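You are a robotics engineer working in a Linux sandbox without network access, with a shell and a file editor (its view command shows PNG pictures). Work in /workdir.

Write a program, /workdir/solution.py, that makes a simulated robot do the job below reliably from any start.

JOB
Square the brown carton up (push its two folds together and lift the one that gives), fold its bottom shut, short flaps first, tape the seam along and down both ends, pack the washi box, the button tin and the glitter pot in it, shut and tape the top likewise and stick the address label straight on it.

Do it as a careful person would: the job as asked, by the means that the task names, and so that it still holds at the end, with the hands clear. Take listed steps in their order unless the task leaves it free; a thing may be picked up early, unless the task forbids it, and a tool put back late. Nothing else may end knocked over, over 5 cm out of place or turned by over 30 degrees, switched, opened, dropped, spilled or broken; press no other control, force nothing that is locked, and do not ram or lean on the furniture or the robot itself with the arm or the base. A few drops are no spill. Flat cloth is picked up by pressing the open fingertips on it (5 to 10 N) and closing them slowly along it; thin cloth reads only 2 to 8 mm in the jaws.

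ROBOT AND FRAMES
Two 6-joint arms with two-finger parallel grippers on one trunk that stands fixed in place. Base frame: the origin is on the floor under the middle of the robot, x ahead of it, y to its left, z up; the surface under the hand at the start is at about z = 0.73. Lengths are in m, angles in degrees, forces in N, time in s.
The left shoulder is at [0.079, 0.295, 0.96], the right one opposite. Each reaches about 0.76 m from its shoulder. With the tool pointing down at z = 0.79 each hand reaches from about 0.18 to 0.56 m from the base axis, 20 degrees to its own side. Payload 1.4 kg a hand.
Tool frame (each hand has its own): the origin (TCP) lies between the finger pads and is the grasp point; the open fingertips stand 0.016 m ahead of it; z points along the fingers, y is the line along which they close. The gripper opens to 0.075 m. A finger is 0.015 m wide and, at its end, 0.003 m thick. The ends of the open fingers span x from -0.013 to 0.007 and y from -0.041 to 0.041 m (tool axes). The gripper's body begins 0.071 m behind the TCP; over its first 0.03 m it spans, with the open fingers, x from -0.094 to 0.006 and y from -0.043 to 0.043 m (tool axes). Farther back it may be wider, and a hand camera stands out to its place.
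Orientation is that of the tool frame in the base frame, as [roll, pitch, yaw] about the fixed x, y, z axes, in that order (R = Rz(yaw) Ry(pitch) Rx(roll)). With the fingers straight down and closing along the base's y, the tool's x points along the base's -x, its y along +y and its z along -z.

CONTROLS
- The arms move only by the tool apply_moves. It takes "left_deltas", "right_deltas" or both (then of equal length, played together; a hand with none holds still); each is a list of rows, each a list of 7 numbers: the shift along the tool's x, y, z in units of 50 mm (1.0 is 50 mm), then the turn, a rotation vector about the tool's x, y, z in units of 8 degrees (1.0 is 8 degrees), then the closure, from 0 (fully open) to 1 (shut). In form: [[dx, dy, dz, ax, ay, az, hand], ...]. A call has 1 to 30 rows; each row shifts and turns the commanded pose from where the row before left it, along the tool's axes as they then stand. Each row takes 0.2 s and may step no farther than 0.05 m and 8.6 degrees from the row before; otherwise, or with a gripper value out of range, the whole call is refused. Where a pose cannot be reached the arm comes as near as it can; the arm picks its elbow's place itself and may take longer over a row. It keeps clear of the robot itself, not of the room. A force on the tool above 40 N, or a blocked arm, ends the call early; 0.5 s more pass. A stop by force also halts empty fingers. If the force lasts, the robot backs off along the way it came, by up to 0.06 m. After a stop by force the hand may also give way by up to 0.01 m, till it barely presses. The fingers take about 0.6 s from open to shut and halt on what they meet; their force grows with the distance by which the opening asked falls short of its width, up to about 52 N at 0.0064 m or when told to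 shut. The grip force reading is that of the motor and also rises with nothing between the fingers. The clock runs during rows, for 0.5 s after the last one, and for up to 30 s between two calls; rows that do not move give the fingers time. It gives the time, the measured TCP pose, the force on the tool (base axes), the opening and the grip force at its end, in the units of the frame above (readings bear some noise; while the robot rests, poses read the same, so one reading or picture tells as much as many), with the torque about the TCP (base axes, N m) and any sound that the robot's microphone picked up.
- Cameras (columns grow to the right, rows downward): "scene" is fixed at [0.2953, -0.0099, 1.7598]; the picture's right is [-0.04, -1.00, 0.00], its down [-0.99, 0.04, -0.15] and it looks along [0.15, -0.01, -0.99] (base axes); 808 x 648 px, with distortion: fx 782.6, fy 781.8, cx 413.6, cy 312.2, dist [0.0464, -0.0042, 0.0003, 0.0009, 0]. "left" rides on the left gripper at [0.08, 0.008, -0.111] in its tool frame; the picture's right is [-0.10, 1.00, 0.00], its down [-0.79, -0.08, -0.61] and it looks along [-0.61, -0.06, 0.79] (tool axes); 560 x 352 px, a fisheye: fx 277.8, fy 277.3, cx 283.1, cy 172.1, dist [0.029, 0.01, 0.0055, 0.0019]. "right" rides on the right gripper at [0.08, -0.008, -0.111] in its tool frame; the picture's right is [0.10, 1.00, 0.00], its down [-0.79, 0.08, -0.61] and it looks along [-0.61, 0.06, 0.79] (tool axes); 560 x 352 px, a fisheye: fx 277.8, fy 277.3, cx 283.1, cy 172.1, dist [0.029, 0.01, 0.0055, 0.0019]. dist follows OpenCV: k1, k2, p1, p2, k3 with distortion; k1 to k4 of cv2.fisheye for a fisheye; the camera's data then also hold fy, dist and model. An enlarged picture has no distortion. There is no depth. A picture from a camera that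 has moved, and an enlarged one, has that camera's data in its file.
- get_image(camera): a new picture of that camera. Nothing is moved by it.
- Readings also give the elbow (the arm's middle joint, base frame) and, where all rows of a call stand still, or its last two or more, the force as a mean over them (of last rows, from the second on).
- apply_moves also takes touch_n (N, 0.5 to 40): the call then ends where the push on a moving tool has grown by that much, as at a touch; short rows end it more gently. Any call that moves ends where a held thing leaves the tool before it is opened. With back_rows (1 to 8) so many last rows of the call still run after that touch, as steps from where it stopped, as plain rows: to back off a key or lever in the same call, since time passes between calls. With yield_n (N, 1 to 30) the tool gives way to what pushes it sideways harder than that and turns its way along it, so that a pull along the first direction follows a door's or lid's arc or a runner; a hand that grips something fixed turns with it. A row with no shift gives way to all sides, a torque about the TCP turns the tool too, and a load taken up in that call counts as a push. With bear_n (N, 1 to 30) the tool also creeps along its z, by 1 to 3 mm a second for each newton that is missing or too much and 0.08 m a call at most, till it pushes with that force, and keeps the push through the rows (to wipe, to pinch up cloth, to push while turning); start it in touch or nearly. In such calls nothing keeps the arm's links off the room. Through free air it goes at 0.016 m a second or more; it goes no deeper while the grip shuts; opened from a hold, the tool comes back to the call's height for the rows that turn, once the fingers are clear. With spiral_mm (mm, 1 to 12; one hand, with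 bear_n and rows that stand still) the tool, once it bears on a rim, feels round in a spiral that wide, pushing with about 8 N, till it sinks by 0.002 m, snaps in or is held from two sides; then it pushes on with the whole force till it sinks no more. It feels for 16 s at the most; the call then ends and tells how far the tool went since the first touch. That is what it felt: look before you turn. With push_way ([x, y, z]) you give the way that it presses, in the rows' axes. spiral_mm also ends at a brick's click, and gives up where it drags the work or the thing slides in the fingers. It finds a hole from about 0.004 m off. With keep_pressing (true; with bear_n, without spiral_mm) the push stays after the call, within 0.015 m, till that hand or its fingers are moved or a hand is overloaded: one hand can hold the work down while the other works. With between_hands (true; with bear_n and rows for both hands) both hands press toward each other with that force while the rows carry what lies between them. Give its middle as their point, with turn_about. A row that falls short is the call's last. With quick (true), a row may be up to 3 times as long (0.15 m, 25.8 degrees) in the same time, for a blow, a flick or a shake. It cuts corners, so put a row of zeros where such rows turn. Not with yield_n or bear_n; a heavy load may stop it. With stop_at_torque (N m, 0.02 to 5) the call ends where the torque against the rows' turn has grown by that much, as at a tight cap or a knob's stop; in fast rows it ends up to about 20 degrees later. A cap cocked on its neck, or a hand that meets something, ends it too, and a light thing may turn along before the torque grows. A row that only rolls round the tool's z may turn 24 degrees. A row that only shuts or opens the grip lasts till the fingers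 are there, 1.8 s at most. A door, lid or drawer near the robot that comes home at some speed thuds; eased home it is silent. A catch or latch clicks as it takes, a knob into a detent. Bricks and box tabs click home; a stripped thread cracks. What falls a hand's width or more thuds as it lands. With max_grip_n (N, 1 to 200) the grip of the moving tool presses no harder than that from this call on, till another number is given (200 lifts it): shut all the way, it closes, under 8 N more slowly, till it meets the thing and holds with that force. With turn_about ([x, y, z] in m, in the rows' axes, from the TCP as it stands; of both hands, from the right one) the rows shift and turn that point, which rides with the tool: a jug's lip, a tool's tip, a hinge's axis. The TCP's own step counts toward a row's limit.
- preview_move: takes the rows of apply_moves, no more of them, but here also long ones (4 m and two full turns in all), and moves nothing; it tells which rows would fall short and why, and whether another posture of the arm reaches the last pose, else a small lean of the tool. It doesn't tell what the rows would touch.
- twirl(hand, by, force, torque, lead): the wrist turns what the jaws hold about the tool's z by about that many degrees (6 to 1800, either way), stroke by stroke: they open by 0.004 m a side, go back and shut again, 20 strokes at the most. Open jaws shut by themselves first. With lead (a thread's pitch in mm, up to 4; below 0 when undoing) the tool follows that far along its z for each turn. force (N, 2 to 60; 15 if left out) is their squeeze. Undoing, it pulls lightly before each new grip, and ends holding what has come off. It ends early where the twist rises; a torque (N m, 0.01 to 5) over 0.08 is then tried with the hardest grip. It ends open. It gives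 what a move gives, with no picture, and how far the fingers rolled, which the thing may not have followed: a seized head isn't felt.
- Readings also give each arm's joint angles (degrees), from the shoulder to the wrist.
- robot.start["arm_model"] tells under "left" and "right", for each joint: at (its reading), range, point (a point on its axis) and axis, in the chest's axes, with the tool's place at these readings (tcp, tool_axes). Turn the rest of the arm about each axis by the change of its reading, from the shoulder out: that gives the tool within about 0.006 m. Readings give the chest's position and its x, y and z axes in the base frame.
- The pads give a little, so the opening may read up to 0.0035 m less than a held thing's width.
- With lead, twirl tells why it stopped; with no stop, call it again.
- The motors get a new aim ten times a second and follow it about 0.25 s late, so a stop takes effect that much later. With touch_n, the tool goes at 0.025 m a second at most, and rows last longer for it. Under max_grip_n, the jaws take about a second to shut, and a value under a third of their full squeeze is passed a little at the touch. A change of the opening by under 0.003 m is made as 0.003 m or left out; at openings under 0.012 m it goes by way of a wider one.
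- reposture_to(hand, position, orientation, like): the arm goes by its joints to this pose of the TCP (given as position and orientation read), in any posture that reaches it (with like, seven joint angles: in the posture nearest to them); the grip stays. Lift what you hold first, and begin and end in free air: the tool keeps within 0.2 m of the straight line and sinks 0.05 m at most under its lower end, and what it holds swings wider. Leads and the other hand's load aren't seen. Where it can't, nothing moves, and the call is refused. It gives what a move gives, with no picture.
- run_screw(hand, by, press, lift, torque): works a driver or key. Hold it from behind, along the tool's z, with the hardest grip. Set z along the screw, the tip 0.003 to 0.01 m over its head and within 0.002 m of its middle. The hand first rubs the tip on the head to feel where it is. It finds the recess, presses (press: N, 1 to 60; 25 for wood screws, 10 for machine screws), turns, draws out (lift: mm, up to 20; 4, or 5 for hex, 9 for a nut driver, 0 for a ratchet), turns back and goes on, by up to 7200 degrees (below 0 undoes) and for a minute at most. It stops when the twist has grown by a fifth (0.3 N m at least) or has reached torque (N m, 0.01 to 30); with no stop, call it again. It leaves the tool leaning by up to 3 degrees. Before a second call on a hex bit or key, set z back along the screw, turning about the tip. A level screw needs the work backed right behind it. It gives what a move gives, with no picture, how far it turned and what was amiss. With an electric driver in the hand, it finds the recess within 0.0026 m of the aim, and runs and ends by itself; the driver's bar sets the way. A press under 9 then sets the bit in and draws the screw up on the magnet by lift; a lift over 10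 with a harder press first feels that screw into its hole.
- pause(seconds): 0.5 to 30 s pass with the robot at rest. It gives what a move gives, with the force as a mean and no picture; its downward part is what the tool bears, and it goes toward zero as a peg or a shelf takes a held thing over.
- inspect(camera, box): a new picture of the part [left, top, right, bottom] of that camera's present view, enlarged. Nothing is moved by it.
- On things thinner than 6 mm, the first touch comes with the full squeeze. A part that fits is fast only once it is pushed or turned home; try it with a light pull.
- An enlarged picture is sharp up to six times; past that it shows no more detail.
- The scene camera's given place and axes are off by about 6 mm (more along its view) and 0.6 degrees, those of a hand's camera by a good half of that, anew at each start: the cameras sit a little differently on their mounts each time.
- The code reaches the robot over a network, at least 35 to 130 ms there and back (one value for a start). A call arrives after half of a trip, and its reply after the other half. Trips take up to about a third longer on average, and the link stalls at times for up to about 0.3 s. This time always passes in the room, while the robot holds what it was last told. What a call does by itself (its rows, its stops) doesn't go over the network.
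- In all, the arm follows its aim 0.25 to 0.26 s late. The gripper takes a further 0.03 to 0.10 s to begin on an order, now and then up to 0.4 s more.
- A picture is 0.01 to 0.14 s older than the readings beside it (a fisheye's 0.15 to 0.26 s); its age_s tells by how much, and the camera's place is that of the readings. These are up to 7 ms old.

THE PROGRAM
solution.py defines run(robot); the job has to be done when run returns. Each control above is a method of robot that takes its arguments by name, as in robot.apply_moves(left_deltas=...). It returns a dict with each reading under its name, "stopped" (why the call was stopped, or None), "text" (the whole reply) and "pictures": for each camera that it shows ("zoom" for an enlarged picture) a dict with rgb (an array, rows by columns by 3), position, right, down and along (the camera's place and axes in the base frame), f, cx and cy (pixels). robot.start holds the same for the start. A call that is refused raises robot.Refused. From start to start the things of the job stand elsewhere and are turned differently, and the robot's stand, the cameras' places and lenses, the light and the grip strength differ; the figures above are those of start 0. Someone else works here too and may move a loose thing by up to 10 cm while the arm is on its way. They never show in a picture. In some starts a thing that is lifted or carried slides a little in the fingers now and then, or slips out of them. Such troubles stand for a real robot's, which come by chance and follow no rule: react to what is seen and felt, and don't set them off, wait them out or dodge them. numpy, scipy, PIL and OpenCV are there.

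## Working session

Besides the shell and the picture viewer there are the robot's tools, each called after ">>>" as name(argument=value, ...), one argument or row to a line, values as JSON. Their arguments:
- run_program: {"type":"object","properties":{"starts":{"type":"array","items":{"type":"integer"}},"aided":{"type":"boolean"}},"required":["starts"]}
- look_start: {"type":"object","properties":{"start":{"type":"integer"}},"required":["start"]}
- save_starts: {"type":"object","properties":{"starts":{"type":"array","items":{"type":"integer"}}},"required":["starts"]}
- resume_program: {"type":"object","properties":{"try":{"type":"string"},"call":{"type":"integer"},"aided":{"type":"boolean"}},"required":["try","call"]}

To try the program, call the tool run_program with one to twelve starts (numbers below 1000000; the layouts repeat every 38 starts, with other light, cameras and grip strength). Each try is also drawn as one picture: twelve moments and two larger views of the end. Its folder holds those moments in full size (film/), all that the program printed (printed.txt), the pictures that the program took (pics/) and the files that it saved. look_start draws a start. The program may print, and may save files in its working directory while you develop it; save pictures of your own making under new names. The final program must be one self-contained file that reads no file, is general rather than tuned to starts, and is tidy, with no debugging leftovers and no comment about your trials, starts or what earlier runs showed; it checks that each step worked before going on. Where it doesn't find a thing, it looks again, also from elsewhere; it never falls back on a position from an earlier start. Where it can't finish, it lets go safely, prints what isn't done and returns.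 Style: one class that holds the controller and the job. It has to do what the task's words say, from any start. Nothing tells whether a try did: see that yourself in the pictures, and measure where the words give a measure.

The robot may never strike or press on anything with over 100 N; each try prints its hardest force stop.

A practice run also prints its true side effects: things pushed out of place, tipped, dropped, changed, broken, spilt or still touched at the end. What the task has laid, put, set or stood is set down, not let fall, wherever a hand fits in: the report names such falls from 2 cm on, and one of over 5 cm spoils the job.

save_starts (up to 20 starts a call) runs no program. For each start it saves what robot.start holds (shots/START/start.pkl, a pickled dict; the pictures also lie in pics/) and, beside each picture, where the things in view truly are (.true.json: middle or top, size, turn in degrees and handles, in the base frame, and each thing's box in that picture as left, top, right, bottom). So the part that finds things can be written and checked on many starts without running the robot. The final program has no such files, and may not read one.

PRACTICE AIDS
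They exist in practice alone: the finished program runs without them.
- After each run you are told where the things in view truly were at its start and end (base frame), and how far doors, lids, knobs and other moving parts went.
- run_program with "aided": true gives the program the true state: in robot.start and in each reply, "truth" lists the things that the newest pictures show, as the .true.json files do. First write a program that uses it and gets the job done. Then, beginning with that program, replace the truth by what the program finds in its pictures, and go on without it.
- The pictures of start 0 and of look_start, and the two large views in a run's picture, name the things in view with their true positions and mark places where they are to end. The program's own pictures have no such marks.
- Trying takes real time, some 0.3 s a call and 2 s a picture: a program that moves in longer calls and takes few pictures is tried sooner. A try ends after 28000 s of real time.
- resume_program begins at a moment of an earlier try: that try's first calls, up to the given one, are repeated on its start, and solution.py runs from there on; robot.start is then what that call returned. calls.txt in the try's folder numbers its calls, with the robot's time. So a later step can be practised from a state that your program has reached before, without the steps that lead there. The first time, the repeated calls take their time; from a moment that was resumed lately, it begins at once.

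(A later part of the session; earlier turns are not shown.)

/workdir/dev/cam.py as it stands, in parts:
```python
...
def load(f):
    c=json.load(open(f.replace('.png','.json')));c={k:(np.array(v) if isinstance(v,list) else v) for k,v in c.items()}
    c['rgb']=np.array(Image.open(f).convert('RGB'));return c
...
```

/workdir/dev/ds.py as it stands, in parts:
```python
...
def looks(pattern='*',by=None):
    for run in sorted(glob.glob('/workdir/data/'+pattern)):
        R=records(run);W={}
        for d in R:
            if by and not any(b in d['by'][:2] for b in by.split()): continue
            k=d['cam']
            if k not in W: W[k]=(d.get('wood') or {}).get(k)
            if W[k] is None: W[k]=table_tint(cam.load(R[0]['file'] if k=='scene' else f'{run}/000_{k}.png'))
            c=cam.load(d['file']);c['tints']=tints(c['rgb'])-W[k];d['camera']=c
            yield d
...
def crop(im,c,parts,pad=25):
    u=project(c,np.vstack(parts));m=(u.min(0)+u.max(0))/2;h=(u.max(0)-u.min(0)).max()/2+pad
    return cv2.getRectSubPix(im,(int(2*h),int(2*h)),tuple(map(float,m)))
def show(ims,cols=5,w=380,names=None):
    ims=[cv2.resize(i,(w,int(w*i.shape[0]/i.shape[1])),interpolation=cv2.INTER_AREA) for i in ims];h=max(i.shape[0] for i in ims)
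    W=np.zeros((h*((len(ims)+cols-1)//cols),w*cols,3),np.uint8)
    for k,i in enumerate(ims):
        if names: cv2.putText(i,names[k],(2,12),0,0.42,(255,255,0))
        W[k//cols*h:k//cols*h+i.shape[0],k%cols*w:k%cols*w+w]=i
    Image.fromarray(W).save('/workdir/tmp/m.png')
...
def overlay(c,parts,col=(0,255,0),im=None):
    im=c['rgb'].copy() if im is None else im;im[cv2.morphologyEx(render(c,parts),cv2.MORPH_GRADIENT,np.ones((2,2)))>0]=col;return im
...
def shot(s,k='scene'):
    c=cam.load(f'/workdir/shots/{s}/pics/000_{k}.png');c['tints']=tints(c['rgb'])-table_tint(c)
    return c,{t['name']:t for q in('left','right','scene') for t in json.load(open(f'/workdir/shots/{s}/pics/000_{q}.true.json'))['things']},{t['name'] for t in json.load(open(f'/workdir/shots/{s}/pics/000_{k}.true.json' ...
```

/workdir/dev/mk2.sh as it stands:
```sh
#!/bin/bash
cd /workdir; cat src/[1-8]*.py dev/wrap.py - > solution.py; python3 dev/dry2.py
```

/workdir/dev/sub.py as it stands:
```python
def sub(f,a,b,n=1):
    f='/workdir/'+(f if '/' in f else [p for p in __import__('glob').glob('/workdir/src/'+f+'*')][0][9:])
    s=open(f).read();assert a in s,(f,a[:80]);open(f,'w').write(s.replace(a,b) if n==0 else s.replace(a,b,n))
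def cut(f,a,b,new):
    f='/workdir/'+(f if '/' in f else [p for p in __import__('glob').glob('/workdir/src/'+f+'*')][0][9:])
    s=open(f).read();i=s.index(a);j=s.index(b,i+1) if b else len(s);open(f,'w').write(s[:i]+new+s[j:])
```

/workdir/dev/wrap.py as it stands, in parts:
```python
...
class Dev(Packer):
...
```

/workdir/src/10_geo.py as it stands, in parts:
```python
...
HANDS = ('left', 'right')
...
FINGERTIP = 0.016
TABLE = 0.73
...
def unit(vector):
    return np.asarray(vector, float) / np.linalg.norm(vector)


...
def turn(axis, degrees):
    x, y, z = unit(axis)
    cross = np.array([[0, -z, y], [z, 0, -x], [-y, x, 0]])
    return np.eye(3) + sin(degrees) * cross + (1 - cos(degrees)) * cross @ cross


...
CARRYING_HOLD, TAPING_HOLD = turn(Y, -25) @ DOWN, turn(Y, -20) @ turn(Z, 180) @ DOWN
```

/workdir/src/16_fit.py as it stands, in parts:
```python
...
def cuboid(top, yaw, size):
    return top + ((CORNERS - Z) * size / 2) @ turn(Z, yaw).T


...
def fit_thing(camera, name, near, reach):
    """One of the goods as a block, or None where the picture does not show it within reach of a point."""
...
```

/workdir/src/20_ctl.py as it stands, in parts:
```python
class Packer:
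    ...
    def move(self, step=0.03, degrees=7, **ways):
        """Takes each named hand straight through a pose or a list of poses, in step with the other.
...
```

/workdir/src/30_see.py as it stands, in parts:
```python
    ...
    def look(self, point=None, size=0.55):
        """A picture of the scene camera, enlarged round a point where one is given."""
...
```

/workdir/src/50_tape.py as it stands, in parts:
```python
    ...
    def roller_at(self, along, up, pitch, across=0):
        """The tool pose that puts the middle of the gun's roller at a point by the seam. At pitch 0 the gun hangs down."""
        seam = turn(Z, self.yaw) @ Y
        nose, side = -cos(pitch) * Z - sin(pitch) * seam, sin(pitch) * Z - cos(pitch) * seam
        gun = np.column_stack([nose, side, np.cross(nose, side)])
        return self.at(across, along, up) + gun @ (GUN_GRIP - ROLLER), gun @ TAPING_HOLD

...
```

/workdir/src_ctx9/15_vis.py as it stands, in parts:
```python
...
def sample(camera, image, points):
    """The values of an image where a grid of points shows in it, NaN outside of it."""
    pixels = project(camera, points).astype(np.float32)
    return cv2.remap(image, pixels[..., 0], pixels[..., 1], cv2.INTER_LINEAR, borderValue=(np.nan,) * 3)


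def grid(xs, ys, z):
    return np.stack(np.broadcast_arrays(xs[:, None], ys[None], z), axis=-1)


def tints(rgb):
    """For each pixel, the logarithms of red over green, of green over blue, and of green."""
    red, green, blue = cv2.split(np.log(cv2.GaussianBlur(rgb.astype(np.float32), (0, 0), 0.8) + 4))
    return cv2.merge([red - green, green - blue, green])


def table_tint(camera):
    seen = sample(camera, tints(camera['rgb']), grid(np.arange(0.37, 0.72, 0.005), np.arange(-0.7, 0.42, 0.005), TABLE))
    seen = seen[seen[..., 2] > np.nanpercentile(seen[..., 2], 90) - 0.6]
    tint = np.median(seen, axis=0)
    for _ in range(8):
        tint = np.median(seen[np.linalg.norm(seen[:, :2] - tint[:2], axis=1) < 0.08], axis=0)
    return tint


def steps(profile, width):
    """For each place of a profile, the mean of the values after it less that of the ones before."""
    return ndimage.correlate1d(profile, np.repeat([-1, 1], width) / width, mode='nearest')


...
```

```bash
cd /workdir && sed -i "s/if W\[k\] is None: W/if W[k] is None: W/; s/c=cam.load(d\['file'\]);/c=cam.load(d['file']);c['position']=c['position']-(d.get('eye_error') if k=='scene' and d.get('eye_error') is not None else 0);/" dev/ds.py && sed -i 's/| cut -c1/| grep -v "recover:" | cut -c1/' dev/sm && cat > tmp/a.py <<'E'
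exec(open('/workdir/dev/ds.py').read())
ims=[];names=[]
for r in('22','13','0'):
  for d in looks('081_start'+r,'half_taped'):
    if d['cam']=='scene': c=d['camera'];ims.append(crop(c['rgb'],c,[cuboid(d['middle'],d['yaw'],(.17,.23,.05))],0));names.append(d['name'])
show(ims,7,260,names)
E
OMP_NUM_THREADS=1 python3 tmp/a.py; for s in 22 13 0; do echo == $s; dev/sm 081_start$s 'tape_half:mo r|taped' 150 | grep -E 'heard|taped|F \[.* ([5-9]|1[0-9])\] o' | sed 's/tape_half:mo r//; s/o 22 m [0-9]* //; s/heard://' | head -24; done
```

```text
== 22
142 281  [503 -256 897] e [2 14 6] [2 -1 2] F [3 -7 -8] rip, rip
143 282  [468 -210 940] e [-33 60 25] [12 5 5] F [-1 2 -7] rip
144 285  [481 -232 917] e [-13 11 -6] [3 3 1] F [2 -2 8] 
145 290  [474 -135 918] e [12 -10 -5] [-2 -2 0] F [3 -3 9] rip, rip, rip
146 293  [486 -175 1034] e [13 -6 3] [0 -2 -1] F [-4 1 -8] snap
 taped True 0 [1.0, 0.89, 1.0]
203 413  [509 -256 894] e [2 14 3] [2 -1 2] F [3 -8 -8] rip
204 415  [473 -210 937] e [-33 61 22] [11 5 4] F [0 0 -8] rip
205 417  [485 -225 917] e [-14 17 -6] [4 3 1] F [0 -1 6] 
206 422  [482 -131 919] e [13 -6 -4] [-1 -2 0] F [3 -2 8] snap, rip, rip
207 425  [493 -171 1034] e [12 -2 3] [0 -2 -2] F [-4 1 -8] snap
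 taped False 0 [1.0, 0.79, 0.64]
240 491  [517 -254 894] e [5 16 3] [2 -2 2] F [3 -9 -7] rip, rip
241 493  [478 -207 937] e [-34 63 22] [12 4 5] F [-1 0 -9] rip
242 495  [491 -223 916] e [-14 18 -7] [3 3 1] F [3 -1 9] 
243 500  [491 -129 917] e [15 -5 -6] [-1 -2 1] F [3 -2 9] snap, rip, rip
244 503  [502 -171 1033] e [15 -4 2] [0 -2 -1] F [-5 2 -8] snap
 taped False 0 [1.0, 0.78, 0.63]
277 568  [518 -254 895] e [4 15 4] [2 -1 2] F [3 -8 -8] rip, rip
278 570  [482 -208 938] e [-31 61 23] [11 4 5] F [-1 1 -7] rip
279 572  [493 -226 915] e [-13 15 -8] [3 3 1] F [-2 1 5] 
280 578  [491 -133 917] e [14 -9 -6] [-2 -2 1] F [4 -2 7] rip, rip, rip
281 580  [501 -171 1036] e [13 -4 5] [0 -3 -1] F [-4 1 -8] snap
 taped False 0 [1.0, 1.0, 1.0]
== 13
141 284  [489 -284 854] e [3 11 5] [1 -2 2] F [5 -12 -3] rip
143 288  [451 -230 941] e [-36 65 26] [12 5 5] F [0 0 -7] snap
144 291  [468 -264 910] e [-11 5 -13] [1 3 0] F [0 0 4] rip
145 296  [453 -166 908] e [6 -16 -15] [-3 -1 0] F [4 -2 6] snap, rip
146 299  [470 -199 1032] e [12 -5 1] [-1 -2 -1] F [-3 2 -8] snap
 taped False 0 [0.33, 0.5, 0.43]
178 363  [493 -283 852] e [6 8 3] [1 -2 2] F [6 -13 -3] rip
179 366  [493 -283 894] e [6 9 3] [1 -2 2] F [4 -8 -8] rip
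180 367  [452 -227 941] e [-36 65 26] [12 5 5] F [0 1 -7] rip
182 376  [448 -158 906] e [1 -11 -17] [-3 0 1] F [3 -2 5] rip, rip, rip, rip
183 378  [471 -194 1032] e [12 -5 1] [-1 -2 -1] F [-4 1 -8] snap
 taped True -2 [1.0, 1.0, 1.0]
239 495  [505 -282 854] e [4 11 5] [2 -2 2] F [5 -12 -3] rip
240 498  [506 -282 894] e [5 12 3] [2 -2 2] F [3 -9 -8] rip
241 499  [466 -228 941] e [-34 66 26] [13 5 5] F [0 0 -6] rip
242 502  [486 -267 907] e [-8 2 -16] [1 3 0] F [4 -1 6] 
245 511  [469 -232 966] e [-32 62 25] [11 4 4] F [-5 4 -6] rip
248 522  [453 -151 905] e [-9 -3 -18] [-1 2 1] F [2 0 6] snap
 taped False -3 [1.0, 0.67, 0.65]
281 589  [510 -283 855] e [4 10 6] [1 -2 2] F [6 -12 -3] rip
282 591  [512 -282 894] e [6 10 3] [2 -2 2] F [3 -8 -8] rip
284 596  [492 -270 908] e [-8 -1 -15] [0 2 0] F [0 -2 4] snap, rip
285 601  [471 -160 906] e [3 -13 -17] [-3 0 0] F [2 -2 6] rip, rip, rip, rip
286 604  [493 -198 1034] e [13 -7 3] [-1 -2 -1] F [-4 2 -9] snap
== 0
148 288  [507 -258 895] e [6 11 4] [1 -2 2] F [2 -9 -8] rip, rip
150 292  [484 -237 913] e [-10 7 -10] [2 2 1] F [1 0 5] 
151 298  [468 -128 915] e [6 -5 -8] [-1 -1 1] F [0 -2 4] rip, rip, rip
152 300  [487 -170 1034] e [14 -4 3] [0 -2 -1] F [-5 2 -9] snap
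 taped True 0 [1.0, 1.0, 1.0]
209 421  [514 -262 893] e [8 7 2] [1 -2 2] F [3 -9 -9] rip
210 423  [472 -208 938] e [-34 61 23] [12 5 5] F [0 -1 -7] rip
212 431  [476 -132 916] e [11 -8 -7] [-2 -1 0] F [4 -2 7] snap
 taped False 0 [1.0, 0.55, 0.45]
245 495  [522 -263 893] e [9 7 2] [1 -2 1] F [4 -9 -8] rip, rip
246 496  [480 -208 942] e [-33 62 27] [12 4 5] F [-3 1 -7] rip
247 499  [496 -242 913] e [-12 8 -10] [2 3 0] F [2 -1 6] 
248 505  [484 -133 914] e [10 -8 -9] [-2 -1 0] F [3 -2 7] snap
 taped False 0 [1.0, 0.56, 0.46]
282 570  [486 -208 938] e [-33 63 23] [12 4 5] F [0 0 -7] rip
283 573  [502 -239 914] e [-12 11 -9] [3 3 0] F [2 -2 6] 
284 578  [491 -131 915] e [9 -6 -8] [-1 -1 0] F [4 -1 7] snap
 taped False 0 [1.0, 0.7, 0.46]
318 648  [531 -263 894] e [7 10 3] [1 -2 1] F [3 -8 -7] rip, rip
319 650  [493 -210 940] e [-31 64 25] [12 4 5] F [0 -1 -8] rip
320 653  [508 -237 913] e [-11 13 -10] [2 3 0] F [3 -1 7] 
321 658  [499 -133 915] e [10 -6 -8] [-2 -1 0] F [3 -2 7] snap
 taped False 0 [1.0, 0.66, 0.47]Traceback (most recent call last):
  File "/workdir/tmp/a.py", line 6, in <module>
    show(ims,7,260,names)
    ~~~~^^^^^^^^^^^^^^^^^
  File "<string>", line 33, in show
ValueError: max() iterable argument is empty
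```

View /workdir/tmp/m.png

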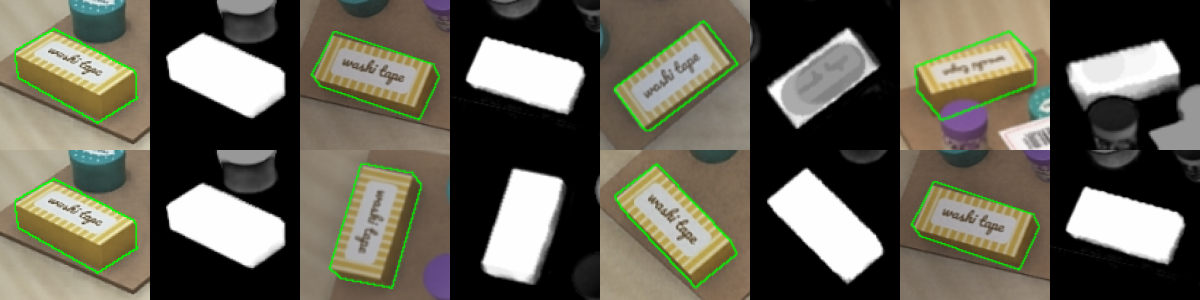

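```bash
cd /workdir && sed -i "s/d\['by'\]\[:2\]/list(dict.fromkeys(d['by']))[:2]/" dev/ds.py && rm tmp/m.png; OMP_NUM_THREADS=1 python3 tmp/a.py
```

```text
(no output)
```

View /workdir/tmp/m.png

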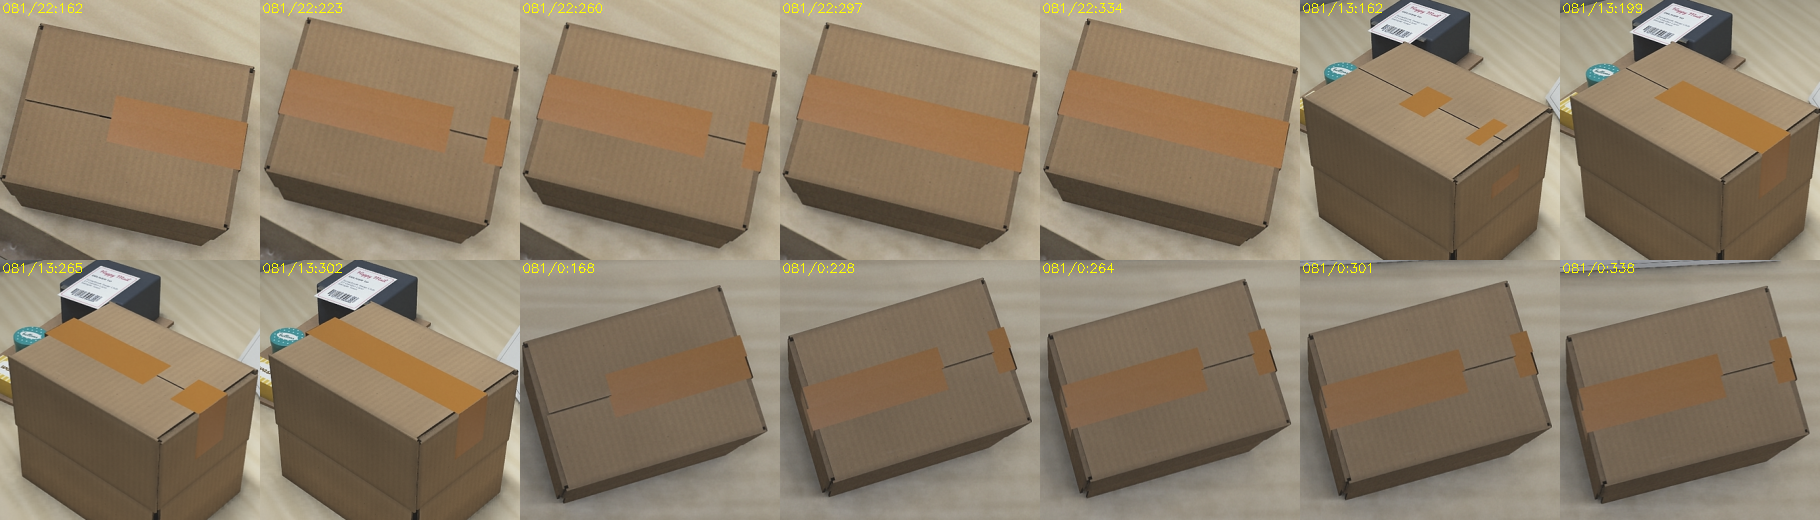

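```bash
cd /workdir && cat >> dev/ds.py <<'E'
def states(run):
    f=open(glob.glob(f'/workdir/runs/{run}/state.pkl')[0],'rb');R={}
    try:
        while True: n,d,r=pickle.load(f);d['now']=r;R[n]=d
    except EOFError: pass
    return R
def rpose(r,h): return np.array(r[h+'_position']),Rotation.from_euler('xyz',r[h+'_orientation'],degrees=True).as_matrix()
mm=lambda v:np.round(np.array(v)*1000).astype(int)
E
cat > dev/roll.py <<'E'
exec(open('/workdir/dev/ds.py').read())
S=states(sys.argv[1]);last=None
for rg in sys.argv[2:]:
  a,b=map(int,rg.split('-'))
  for n in range(a,b+1):
    if n not in S: continue
    d=S[n];t=d['truth']['red tape gun'];p,R=rpose(d['now'],'right');C=turn(Z,d['yaw'])
    if d['pivot']['right'][2]==FINGERTIP: continue
    read=C.T@(p+R@d['pivot']['right']-d['middle'])
    if t==last or 'handles' not in t: print(n,'read',mm(read),d['now'].get('heard',''));continue
    last=t;h=np.array(t['handles'][0]);u0=unit(np.array(t['centre'])-h);G=R@TAPING_HOLD.T
    w=G@Z;w=unit(w-u0*(w@u0));u=turn(w,-10.8)@u0;v=np.cross(w,u);o=C.T@(h+0.231*u-0.034*v-d['middle'])
    print(n,'read',mm(read),'true',mm(o),'phi',round(np.degrees(np.arctan2(-u@C@Y,-u[2]))),'/',round(np.degrees(np.arctan2(-G[:,0]@C@Y,-G[2,0]))),'side',round(np.degrees(np.arcsin(u@C@X))),d['now'].get('heard',''))
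  print()
E
export OMP_NUM_THREADS=1; python3 dev/roll.py 081_start0 146-151 207-212 247-248; python3 dev/roll.py 081_start22 144-145 205-206; python3 dev/roll.py 081_start13 140-145 177-182
```

```text
146 read [   3 -162  -61] true [   0 -159  -51] phi -22 / -20 side 1 
147 read [   7 -117  -58] true [   6 -127  -53] phi -21 / -21 side 2 
148 read [   9 -117  -16] true [   8 -128  -13] phi -20 / -21 side 3 rip, rip
149 read [-12 -65  25] true [-11 -67  33] phi -32 / -31 side -1 
150 read [ -8 -91   2] true [ -8 -84  14] phi -25 / -22 side -1 
151 read [ 5 19  4] true [ 5 22 13] phi -20 / -19 side 2 rip, rip, rip

207 read [   0 -161  -63] true [  -4 -158  -55] phi -22 / -20 side 1 
208 read [   8 -122  -59] true [   6 -133  -56] phi -19 / -20 side 3 
209 read [  10 -121  -18] true [   9 -131  -17] phi -19 / -20 side 3 rip
210 read [-16 -57  27] true [-17 -59  32] phi -33 / -32 side -2 rip
211 read [ -9 -92   3] true [-10 -85  13] phi -26 / -23 side -1 
212 read [ 8 14  5] true [ 4 18 13] phi -20 / -18 side 1 snap

247 read [ -9 -94   2] true [ -9 -87  14] phi -25 / -23 side 0 
248 read [ 8 15  3] true [ 2 19 14] phi -20 / -18 side 0 snap

144 read [-10 -83   6] true [ -8 -79  15] phi -25 / -23 side -1 
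145 read [ 9 12  7] true [ 5 12 15] phi -19 / -18 side 1 rip, rip, rip

205 read [-10 -76   6] true [-11 -69  15] phi -26 / -24 side -1 
206 read [11 16  8] true [ 2 16 14] phi -19 / -18 side 1 snap, rip, rip

140 read [   1 -163  -62] true [  13 -162  -48] phi -20 / -19 side 7 
141 read [   5 -115  -57] true [  15 -124  -48] phi -20 / -21 side 7 rip
142 read [   8 -115  -18] true [  18 -123   -8] phi -20 / -21 side 7 
143 read [-17 -53  30] true [ -8 -55  39] phi -34 / -33 side 2 snap
144 read [ -9 -91  -1] true [  3 -84  16] phi -24 / -22 side 4 rip
145 read [ 2  8 -3] true [14 15 15] phi -19 / -17 side 6 snap, rip

177 read [   1 -163  -61] true [   4 -162  -46] phi -20 / -20 side 4 
178 read [   8 -119  -59] true [  11 -129  -48] phi -19 / -21 side 5 rip
179 read [   8 -119  -17] true [  11 -128   -7] phi -19 / -21 side 5 rip
180 read [-17 -54  30] true [-16 -54  43] phi -34 / -33 side -1 rip
181 read [-10 -97  -3] true [ -5 -91  15] phi -24 / -22 side 1 
182 read [-2 14 -5] true [ 4 20 14] phi -19 / -18 side 3 rip, rip, rip, rip
```

```bash
cd /workdir && cat > tmp/main.py <<'E'
def run(robot):
    b=Dev(robot,'081_start0',211)
    seam=turn(Z,b.yaw)@Y
    def roller(along, up, inward=0, down=0): return (*b.roller_at(along, up, -20, -b.drift), inward * seam - down * Z)
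    for a in np.arange(-0.1,0.026,0.007): b.move(0.007,right=roller(a,0.012,2*(a+0.107)/0.132,15))
    b.move(0.015, right=[roller(0.02, 0.04), roller(-0.02, 0.12)]);b.move(right=roller(-0.2,0.1));b.look(b.middle,0.35)
E
export OMP_NUM_THREADS=1; dev/mk2.sh < tmp/main.py
```

```text
dry ok 20 calls 23 s
```

>>> resume_program(
  try="081_start0",
  call=211,
  aided=true,
)

```text
start 0: the program ran to its end; ended at 449 s after 21 calls; force stops 0; side effects: swap carton back bottom is still touched; swap carton front bottom is still touched; swap gun is still touched; picture: runs/082_start0/film.png
truly, at the start (base frame, m): brown carton middle [0.472, -0.069, 0.732], turned -83.0 degrees; washi box middle [0.386, 0.161, 0.75], turned -55.0 degrees; brown carton inside top [0.43, -0.075, 0.813], turned -83.0 degrees; button tin middle [0.426, 0.249, 0.752], turned -42.0 degrees; glitter pot middle [0.481, 0.178, 0.761], turned -52.0 degrees; address label middle [0.546, 0.285, 0.811], turned -52.0 degrees; brown carton left bottom flap middle [0.384, -0.05, 0.738], turned to 0.0 degrees (shut 90.0, open 0.0); brown carton front bottom flap middle [0.384, -0.081, 0.732], turned to 0.0 degrees (shut 90.0, open 0.0); brown carton left wall middle [0.468, -0.04, 0.738], turned to 2.0 degrees (shut 90.0, open 0.0); card mat middle [0.489, 0.241, 0.733], turned -52.0 degrees; brown carton back bottom flap middle [0.404, -0.239, 0.741], turned to 0.0 degrees (shut 90.0, open 0.0); brown carton back wall middle [0.492, -0.228, 0.741], turned to 178.0 degrees (shut 90.0, open 0.0); label feeder middle [0.566, 0.301, 0.773], turned -52.0 degrees; brown carton left top flap middle [0.553, -0.029, 0.738], turned to 0.0 degrees (shut 90.0, open 0.0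); brown carton front top flap middle [0.56, -0.058, 0.732], turned to 0.0 degrees (shut 90.0, open 0.0); brown carton back top flap middle [0.581, -0.217, 0.741], turned to 0.0 degrees (shut 90.0, open 0.0)
truly, at the end (base frame, m): brown carton middle [0.576, -0.128, 0.857], turned 106.0 degrees; washi box middle [0.386, 0.161, 0.75], turned -55.0 degrees; brown carton inside top [0.498, -0.15, 0.9], turned 106.0 degrees; button tin middle [0.426, 0.249, 0.752], turned -42.0 degrees; glitter pot middle [0.481, 0.178, 0.761], turned -52.0 degrees; address label middle [0.546, 0.285, 0.811], turned -52.0 degrees; brown carton right bottom flap middle [0.477, -0.08, 0.902], turned to 90.0 degrees (shut 90.0, open 0.0); brown carton right wall middle [0.466, -0.041, 0.858], turned to 88.8 degrees (shut 90.0, open 0.0); red tape gun middle [0.554, -0.44, 1.132], turned 99.0 degrees; brown carton back bottom flap middle [0.457, -0.158, 0.906], turned to 90.3 degrees (shut 90.0, open 0.0); brown carton front bottom flap middle [0.537, -0.139, 0.905], turned to 90.3 degrees (shut 90.0, open 0.0); brown carton back wall middle [0.417, -0.169, 0.859], turned to 91.2 degrees (shut 90.0, open 0.0); brown carton right top flap middle [0.466, -0.041, 0.773], turned to 0.0 degrees (shut 90.0, open 0.0); brown carton left bottom flap middle [0.517, -0.217, 0.902], turned to 90.0 degrees (shut 90.0, open 0.0); brown carton back top flap middle [0.413, -0.17, 0.77], turned to -4.6 degrees (shut 90.0, open 0.0); brown carton front top flap middle [0.566, -0.131, 0.769], turned to 13.0 degrees (shut 90.0, open 0.0)
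truly, parts that move: brown carton left bottom flap turns from 90 (shut) to 0 (open) degrees: 0 at the start, 0 to 119.6 on the way, 90 at the end; brown carton front bottom flap turns from 90 (shut) to 0 (open) degrees: 0 at the start, 0 to 90.3 on the way, 90.3 at the end; brown carton left wall turns from 90 (shut) to 0 (open) degrees: 2 at the start, 2 to 135 on the way, 88.8 at the end; brown carton back bottom flap turns from 90 (shut) to 0 (open) degrees: 0 at the start, -17.5 to 90.3 on the way, 90.3 at the end; brown carton back wall turns from 90 (shut) to 0 (open) degrees: 178 at the start, 45 to 178 on the way, 91.2 at the end; brown carton left top flap turns from 90 (shut) to 0 (open) degrees: 0 at the start, 0 to 0 on the way, 0 at the end; brown carton front top flap turns from 90 (shut) to 0 (open) degrees: 0 at the start, -7 to 13 on the way, 13 at the end; brown carton back top flap turns from 90 (shut) to 0 (open) degrees: 0 at the start, -4.6 to 10.9 on the way, -4.6 at the end
```

```bash
cd /workdir && export OMP_NUM_THREADS=1; python3 dev/roll.py '082*' 212-232
```

```text
212 read [ -8 -92   3] true [ -9 -85  14] phi -25 / -22 side 0 
213 read [ -5 -91   3] true [ -6 -85  13] phi -24 / -21 side 0 
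214 read [ -1 -89   3] true [ -6 -83  13] phi -23 / -20 side 0 
215 read [  2 -85   3] true [ -2 -81  13] phi -21 / -19 side 0 
216 read [  5 -82   3] true [  1 -76  14] phi -21 / -19 side 1 
217 read [  6 -78   3] true [  1 -72  14] phi -21 / -18 side 1 
218 read [  8 -74   3] true [  3 -66  15] phi -20 / -17 side 1 
219 read [  9 -69   4] true [  4 -63  14] phi -20 / -17 side 1 
220 read [  9 -61   4] true [  5 -57  13] phi -19 / -17 side 2 
221 read [ 10 -55   4] true [  6 -49  14] phi -20 / -17 side 2 
222 read [ 10 -45   4] true [  4 -40  14] phi -20 / -17 side 1 
223 read [  9 -39   4] true [  5 -35  13] phi -19 / -17 side 2 
224 read [  9 -29   4] true [  5 -23  14] phi -20 / -18 side 1 
225 read [  9 -23   4] true [  4 -18  14] phi -20 / -18 side 1 snap
226 read [  9 -16   4] true [  5 -11  14] phi -20 / -18 side 1 
227 read [ 8 -8  4] true [ 5 -4 14] phi -20 / -18 side 1 
228 read [8 1 4] true [ 3  5 14] phi -20 / -18 side 1 
229 read [8 9 4] true [ 4 13 14] phi -20 / -18 side 1 
230 read [ 12 -27 125] true [  7 -22 131] phi -21 / -19 side 2 
231 read [  12 -210  104] true [   7 -206  113] phi -21 / -19 side 3 
232 read [  12 -210  104] true [   5 -204  112] phi -22 / -19 side 2 
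```

```bash
cd /workdir && export OMP_NUM_THREADS=1; cat > tmp/a.py <<'E'
exec(open('/workdir/dev/ds.py').read())
L=[d for d in looks('081_start5') if d['n']>200]
for d in L: print(d['name'],d['by'][0],d['T'].get('red tape gun'))
show([d['camera']['rgb'] for d in L],3,500,[d['name'] for d in L])
E
python3 tmp/a.py; dev/sm 081_start5 '^(19[3-9]|200) ' 400; cat runs/081_start5/printed.txt | tail -3
```

```text
081/5:205 peek {'name': 'red tape gun', 'centre': [0.526, -0.507, 0.757], 'size': [0.307, 0.125, 0.058], 'yaw': 58.0, 'tilt': 176, 'foot_top_z': [0.717, 0.798], 'handles': [[0.462, -0.577, 0.751]]}
081/5:207 find_carton None
081/5:215 sight_gun None
081/5:217 sight_gun None
081/5:219 sight_gun None
081/5:221 sight_gun None
193 403 take_gun:mo r [335 -632 821] e [-2 2 4] [0 1 0] F [0 0 2] o 75 m 26 
194 404 take_gun:tr r [337 -636 817] e [0 -3 0] [-1 0 0] F [0 1 2] o 75 m 26 
195 get_image right
196 407 take_gun:mo r [345 -629 738] e [2 1 1] [0 0 0] F [-3 1 5] o 75 m 24 
197 408 take_gun:gr r [347 -629 737] e [3 1 0] [0 0 0] F [0 -1 3] o 22 m 24 
198 410 take_gun:sh r [347 -636 807] e [4 -6 -5] [-1 0 0] F [0 0 -6] o 22 m 24 
199 412 tape_half:sh r [346 -635 907] e [3 -5 -5] [-1 -1 0] F [2 0 -6] o 22 m 23 
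200 416 tape_half:sw r [444 -342 981] e [-20 30 20] [19 14 -15] F [0 0 -1] o 0 m 32 stopped in row 17 (right hand): the held thing left the tool; the commanded pose is now the measured one heard:thud stopped in row 17 (right hand):the held thing left the tool; the commanded pose is now the measured one
Stopped because the tape gun was not found. Not done: close bottom, turn carton over, pack goods, close top, stick label, put gun back
```

View /workdir/tmp/m.png

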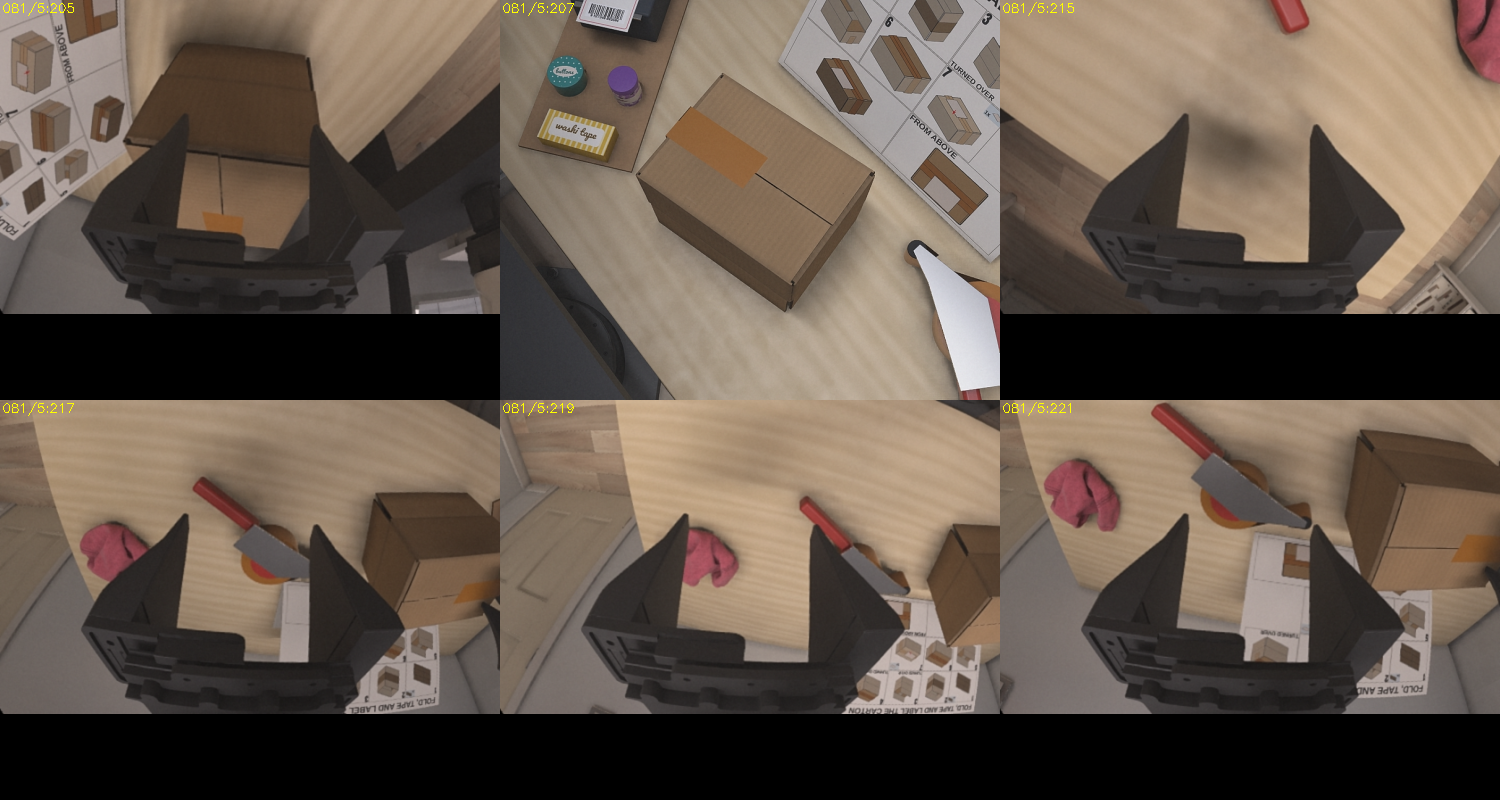

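```bash
cd /workdir && export OMP_NUM_THREADS=1; dev/sm 081_start12 'square_up|raise|catch.*sh|^ carton|wall|plant' 100 | sed -E 's/ B \[.*\] T \[[^]]*\]//; s/ o 0 m/ m/' | awk 'NR>12' | head -64
```

```text
 48 65 plant:sh r [406 -390 749] e [2 -1 1] [0 -1 0] F [0 0 2] m 58 
 49 66 plant:sh r [405 -390 745] e [1 -1 1] [0 0 0] F [-1 0 2] m 58 
 50 67 plant:sh r [405 -390 741] e [2 -1 1] [0 0 0] F [-3 -1 5] m 57 
 51 68 plant:sh r [405 -389 740] e [1 0 4] [0 0 0] F [-3 -1 13] m 57 
 52 69 plant:sh r [405 -389 739] e [1 0 7] [0 0 0] F [-7 -3 23] m 57 
 wall 2 [0.392,-0.195,0.814] -90.0 0
 wall 2 [0.392,-0.195,0.813] -90.0 0
 wall 2 [0.392,-0.196,0.813] -90.0 0
 carton L [432 -200] 1 2 [0 0 0 0] 
 58 81 square_up:sw l [426 -72 888] e [-4 2 -2] [0 1 -1] F [-4 6 -1] m 35 
 58 81 square_up:sw r [436 -490 889] e [1 -3 -1] [-1 0 -1] F [-6 4 -1] m 3 
 59 82 square_up:mo l [426 -69 758] e [-4 5 0] [1 1 -1] F [0 0 2] m 59 
 59 82 square_up:mo r [432 -486 759] e [-4 1 1] [0 1 0] F [-5 5 1] m 17 
 60 83 square_up:tr l [431 -75 757] e [1 -1 -1] [0 0 0] F [0 -1 2] m 60 
 60 83 square_up:tr r [436 -488 757] e [1 -1 -1] [0 0 0] F [-6 4 1] m 17 
 61 84 square_up:sh l [431 -76 746] e [1 -2 2] [0 0 0] F [0 0 2] m 62 
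 61 84 square_up:sh r [437 -488 745] e [1 -1 1] [0 0 0] F [0 1 1] m 19 
 62 85 plant:sh l [432 -76 741] e [2 -2 1] [0 0 0] F [-3 4 1] m 62 
 63 86 plant:sh l [432 -76 737] e [2 -2 1] [0 0 0] F [-3 4 2] m 61 
 64 87 plant:sh l [432 -77 732] e [2 -3 0] [0 0 0] F [-1 4 2] m 61 
 65 88 plant:sh l [432 -76 730] e [2 -2 2] [0 0 0] F [-4 3 6] m 60 
 66 88 plant:sh l [432 -76 730] e [2 -2 6] [0 0 0] F [-7 6 12] m 60 
 67 89 plant:sh r [437 -488 740] e [1 -1 0] [0 0 0] F [-5 4 0] m 19 
 68 90 plant:sh r [438 -487 738] e [2 0 2] [0 0 0] F [-2 2 4] m 20 
 69 91 plant:sh r [437 -485 736] e [2 2 4] [1 0 0] F [-1 1 6] m 20 
 70 92 plant:sh r [436 -481 734] e [0 6 6] [2 0 -1] F [-1 3 8] m 21 
 72 94 catch_fol:sh r [437 -491 744] e [1 1 -2] [1 0 0] F [6 -4 -1] m 17 
 74 96 catch_fol:sh r [435 -488 744] e [-1 -1 -2] [0 0 1] F [7 -4 -2] m 19 
 76 99 catch_fol:sh r [432 -437 746] e [-3 -3 -1] [-1 0 0] F [6 -4 -2] m 28 
 78 101 catch_fol:sh r [435 -492 744] e [0 0 0] [0 0 -1] F [6 -3 -1] m 18 
 80 103 catch_fol:sh r [437 -488 743] e [1 -1 -1] [0 0 0] F [6 -5 -1] m 19 
 82 107 catch_fol:sh r [435 -437 743] e [0 -3 -1] [-1 0 0] F [6 -3 -1] m 28 
 84 109 catch_fol:sh r [435 -490 743] e [-1 2 0] [0 0 -1] F [6 -4 -1] m 18 
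 86 111 catch_fol:sh r [436 -488 742] e [0 -1 -1] [0 0 0] F [6 -4 -2] m 19 
 88 114 catch_fol:sh r [435 -440 742] e [0 -7 0] [-1 0 1] F [5 -4 -2] m 28 
 wall 2 [0.392,-0.196,0.814] -90.0 0
 wall 2 [0.392,-0.196,0.813] -90.0 0
 90 117 catch_fol:sh r [436 -492 742] e [1 0 2] [0 0 0] F [4 -3 1] m 18 
 92 118 catch_fol:sh r [436 -488 739] e [0 -1 -1] [0 0 0] F [7 -4 -2] m 20 
 94 122 catch_fol:sh r [437 -461 738] e [2 -28 -3] [-6 -1 2] F [3 -12 2] m 29 
 wall 2 [0.392,-0.196,0.814] -90.0 0
 95 128 raise_fol:mo l [431 -78 730] e [-2 -2 6] [0 0 0] F [-3 2 15] m 59 
 95 128 raise_fol:mo r [442 -422 844] e [6 -7 -4] [-2 -1 1] F [6 -7 -1] m 12 
 wall 42 [0.394,-0.197,0.815] -90.0 0
 96 130 square_up:mo r [451 -333 885] e [17 -46 -9] [-12 -6 2] F [2 -20 17] m 22 
 wall 78 [0.399,-0.2,0.813] -90.0 0
 97 133 square_up:mo l [437 34 947] e [6 -5 -2] [-1 -1 1] F [-1 0 -2] m 40 heard:thud
 wall 36 [0.39,-0.159,0.816] -90.0 0
 98 136 square_up:mo r [434 -204 844] e [1 -15 -4] [-4 0 1] F [0 -1 1] m 42 
100 154 square_up:mo r [439 -304 890] e [5 -8 -5] [-3 -1 0] F [-6 2 -1] m 21 
101 156 square_up:mo r [443 -311 943] e [8 -4 -1] [-2 -1 -1] F [-2 0 -2] m 8 
 carton L [431 -158] 2 35 [0 0 0 0] err [-1 -2] -0.0
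 wall 36 [0.39,-0.159,0.816] -88.0 2
104 163 square_up:sw l [421 -29 889] e [-6 3 -1] [0 1 -1] F [-2 5 -1] m 42 
104 163 square_up:sw r [442 -447 887] e [1 -2 -3] [-1 0 -1] F [-6 3 -1] m 5 
105 165 square_up:mo l [422 -29 760] e [-6 3 2] [1 1 0] F [-1 0 2] m 64 
105 165 square_up:mo r [438 -446 759] e [-3 0 1] [0 1 0] F [-2 1 1] m 22 
106 166 square_up:tr l [428 -34 758] e [1 -2 0] [-1 0 0] F [-2 2 2] m 64 
106 166 square_up:tr r [442 -446 756] e [1 -1 -2] [0 0 0] F [0 0 1] m 23 
107 166 square_up:sh l [428 -34 745] e [1 -1 1] [0 0 0] F [0 0 2] m 64 
107 166 square_up:sh r [441 -446 744] e [-1 -1 0] [0 0 0] F [-1 1 2] m 25 
108 167 plant:sh l [428 -36 741] e [1 -3 1] [-1 0 0] F [0 1 2] m 64 
109 168 plant:sh l [429 -35 737] e [2 -3 1] [-1 0 0] F [0 0 2] m 64 
110 169 plant:sh l [428 -34 731] e [1 -2 -1] [0 0 0] F [-2 3 2] m 64 
```

```bash
cd /workdir && export OMP_NUM_THREADS=1; for s in 22 13 18; do echo == $s; dev/sm 081_start$s 'thing washi|packed|draw near' 100 | head -9; done; cat > tmp/a.py <<'E'
exec(open('/workdir/dev/ds.py').read())
f0=fit_solids
def fit_solids(*a):
    global Q,G,P;r=f0(*a);Q=round(float(r[1]),2);G=a[1][0];P=a[2](*r[0]);return r
ims=[];names=[]
for r,k in(('22',3),('13',3),('18',1)):
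  for d in list(looks('081_start'+r,'take is_packed'))[:k]:
    c=d['camera'];n='washi box';t=d['all'][n];fit_thing(c,n,np.array(t['centre'])+.014*Z,.05)
    ims+=[overlay(c,P),np.dstack([np.uint8(127+127*G)]*3)];names+=[d['name'],str(Q)]
show(ims,6,310,names)
E
python3 tmp/a.py
```

```text
== 22
 thing washi scene [568 226] 0.86 err [-2 -1 0] 
 thing washi scene [568 227] 0.86 err [-2 0 0] -1 
 thing washi fishe [572 215] 0.88 err [2 -12 0] 
 thing washi scene [425 -124] 0.56 err [-2 -2 0] 1 
 thing washi fishe [430 -122] 0.86 err [3 0 0] -1 
 thing washi fishe None -0.09 err None 4
 packed washi box False
 thing washi scene None 0.08 err None 4
 thing washi fishe [426 -379] 0.57 err [8 -10 -7] 4
== 13
 thing washi scene [442 75] 0.83 err [0 1 0] -3 
 thing washi scene [443 75] 0.83 err [1 1 0] -2 
 thing washi fishe [443 66] 0.86 err [1 -8 0] 2 
 thing washi scene [404 -95] 0.21 err [-7 28 0] -51 
 thing washi fishe [411 -127] 0.88 err [0 -4 0] 2 
 thing washi scene [403 -95] 0.21 err [-8 28 0] -52 
 thing washi fishe [411 -128] 0.88 err [0 -5 0] 2 
 thing washi scene [404 -94] 0.21 err [-7 29 0] -51 
 thing washi fishe [410 -126] 0.88 err [-1 -3 0] 2 
== 18
 thing washi scene [479 314] 0.63 err [-3 1 0] -1 
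 thing washi scene [476 316] 0.63 err [-6 2 0] 
 thing washi fishe [460 333] 0.41 err [-22 19 0] -87 
 thing washi scene [478 315] 0.63 err [-4 1 0] 2 
 thing washi fishe [460 334] 0.35 err [-22 20 0] -88 
 thing washi scene [477 316] 0.63 err [-5 2 0] 2 
 thing washi fishe [460 332] 0.38 err [-22 18 0] -87 
 thing washi scene [478 315] 0.64 err [-4 1 0] 
 thing washi fishe [458 334] 0.39 err [-24 20 0] -86 
```

View /workdir/tmp/m.png

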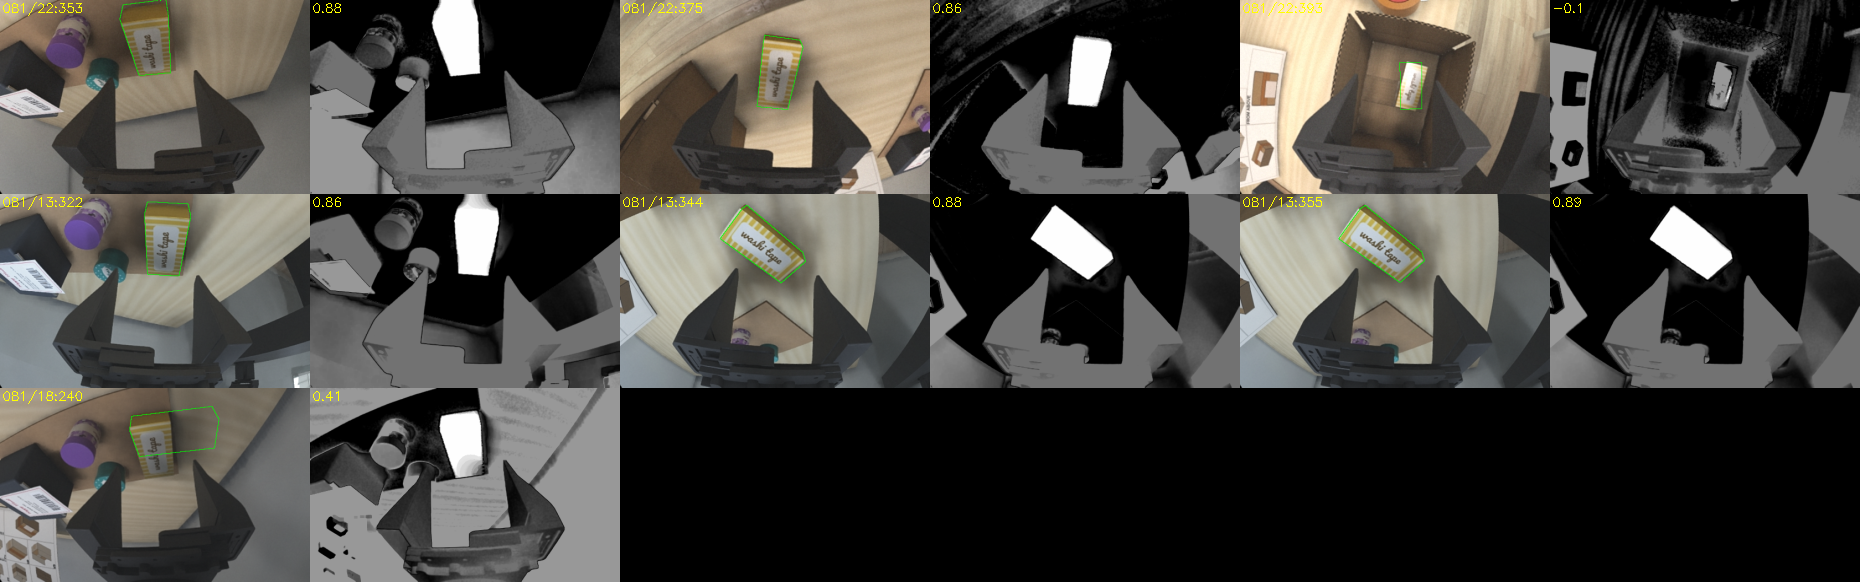

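```bash
cd /workdir && export OMP_NUM_THREADS=1; python3 - <<'E'
exec(open('/workdir/dev/sub.py').read())
cut('15','def table_tint','def steps','''def table_tint(camera, scene=None):
    """The commonest light tint on the table, taken only where a picture of the scene shows it bare."""
    points = grid(np.arange(0.3, 0.72, 0.005), np.arange(-0.7, 0.5, 0.005), TABLE)
    seen = sample(camera, tints(camera['rgb']), points)
    if scene:
        seen = seen[ndimage.binary_erosion((abs(sample(scene, scene['tints'], points)) < [0.06, 0.1, 0.45]).all(axis=-1), iterations=3)]
    seen = seen[seen[..., 2] > np.nanpercentile(seen[..., 2], 90) - 0.6]
    tint = np.median(seen, axis=0)
    for _ in range(8):
        tint = np.median(seen[np.linalg.norm(seen[:, :2] - tint[:2], axis=1) < 0.08], axis=0)
    return tint


''')
E
cat > tmp/a.py <<'E'
exec(open('/workdir/dev/ds.py').read())
D=[]
for s in range(58):
    c,T,S=shot(s);r=[]
    for h in HANDS:
        k=cam.load(f'/workdir/shots/{s}/pics/000_{h}.png');t=tints(k['rgb']);f=np.median(np.vstack([t[190:240,175:195].reshape(-1,3),t[190:240,365:385].reshape(-1,3)]),0)
        r+=[(table_tint(k)-f)[:2].sum(),(table_tint(k,c)-f)[:2].sum()]
    D.append(r)
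D=np.array(D);print(np.percentile(D,[0,5,25,50,75,95,100],axis=0))
ims=[]
for d in looks('081_start5'):
    if d['n'] in(221,195):
        t=d['all']['red tape gun'];P=np.r_[t['handles'][0][:2],0]+grid(np.arange(-.1,.3,.0005),np.arange(.1,-.1,-.0005),0.785 if d['n']>200 else .735).transpose(1,0,2)@turn(Z,t['yaw']).T
        im=np.nan_to_num(sample(d['camera'],d['camera']['rgb'].astype(np.float32),P)).astype(np.uint8);im[::100,::4]=255;im[::4,::100]=255;ims.append(im)
show(ims,2,800)
E
python3 tmp/a.py
```

```text
[[0.1   0.101 0.099 0.095]
 [0.127 0.117 0.105 0.1  ]
 [0.147 0.144 0.122 0.12 ]
 [0.169 0.163 0.148 0.146]
 [0.183 0.184 0.159 0.162]
 [0.214 0.214 0.193 0.192]
 [0.235 0.247 0.212 0.215]]
```

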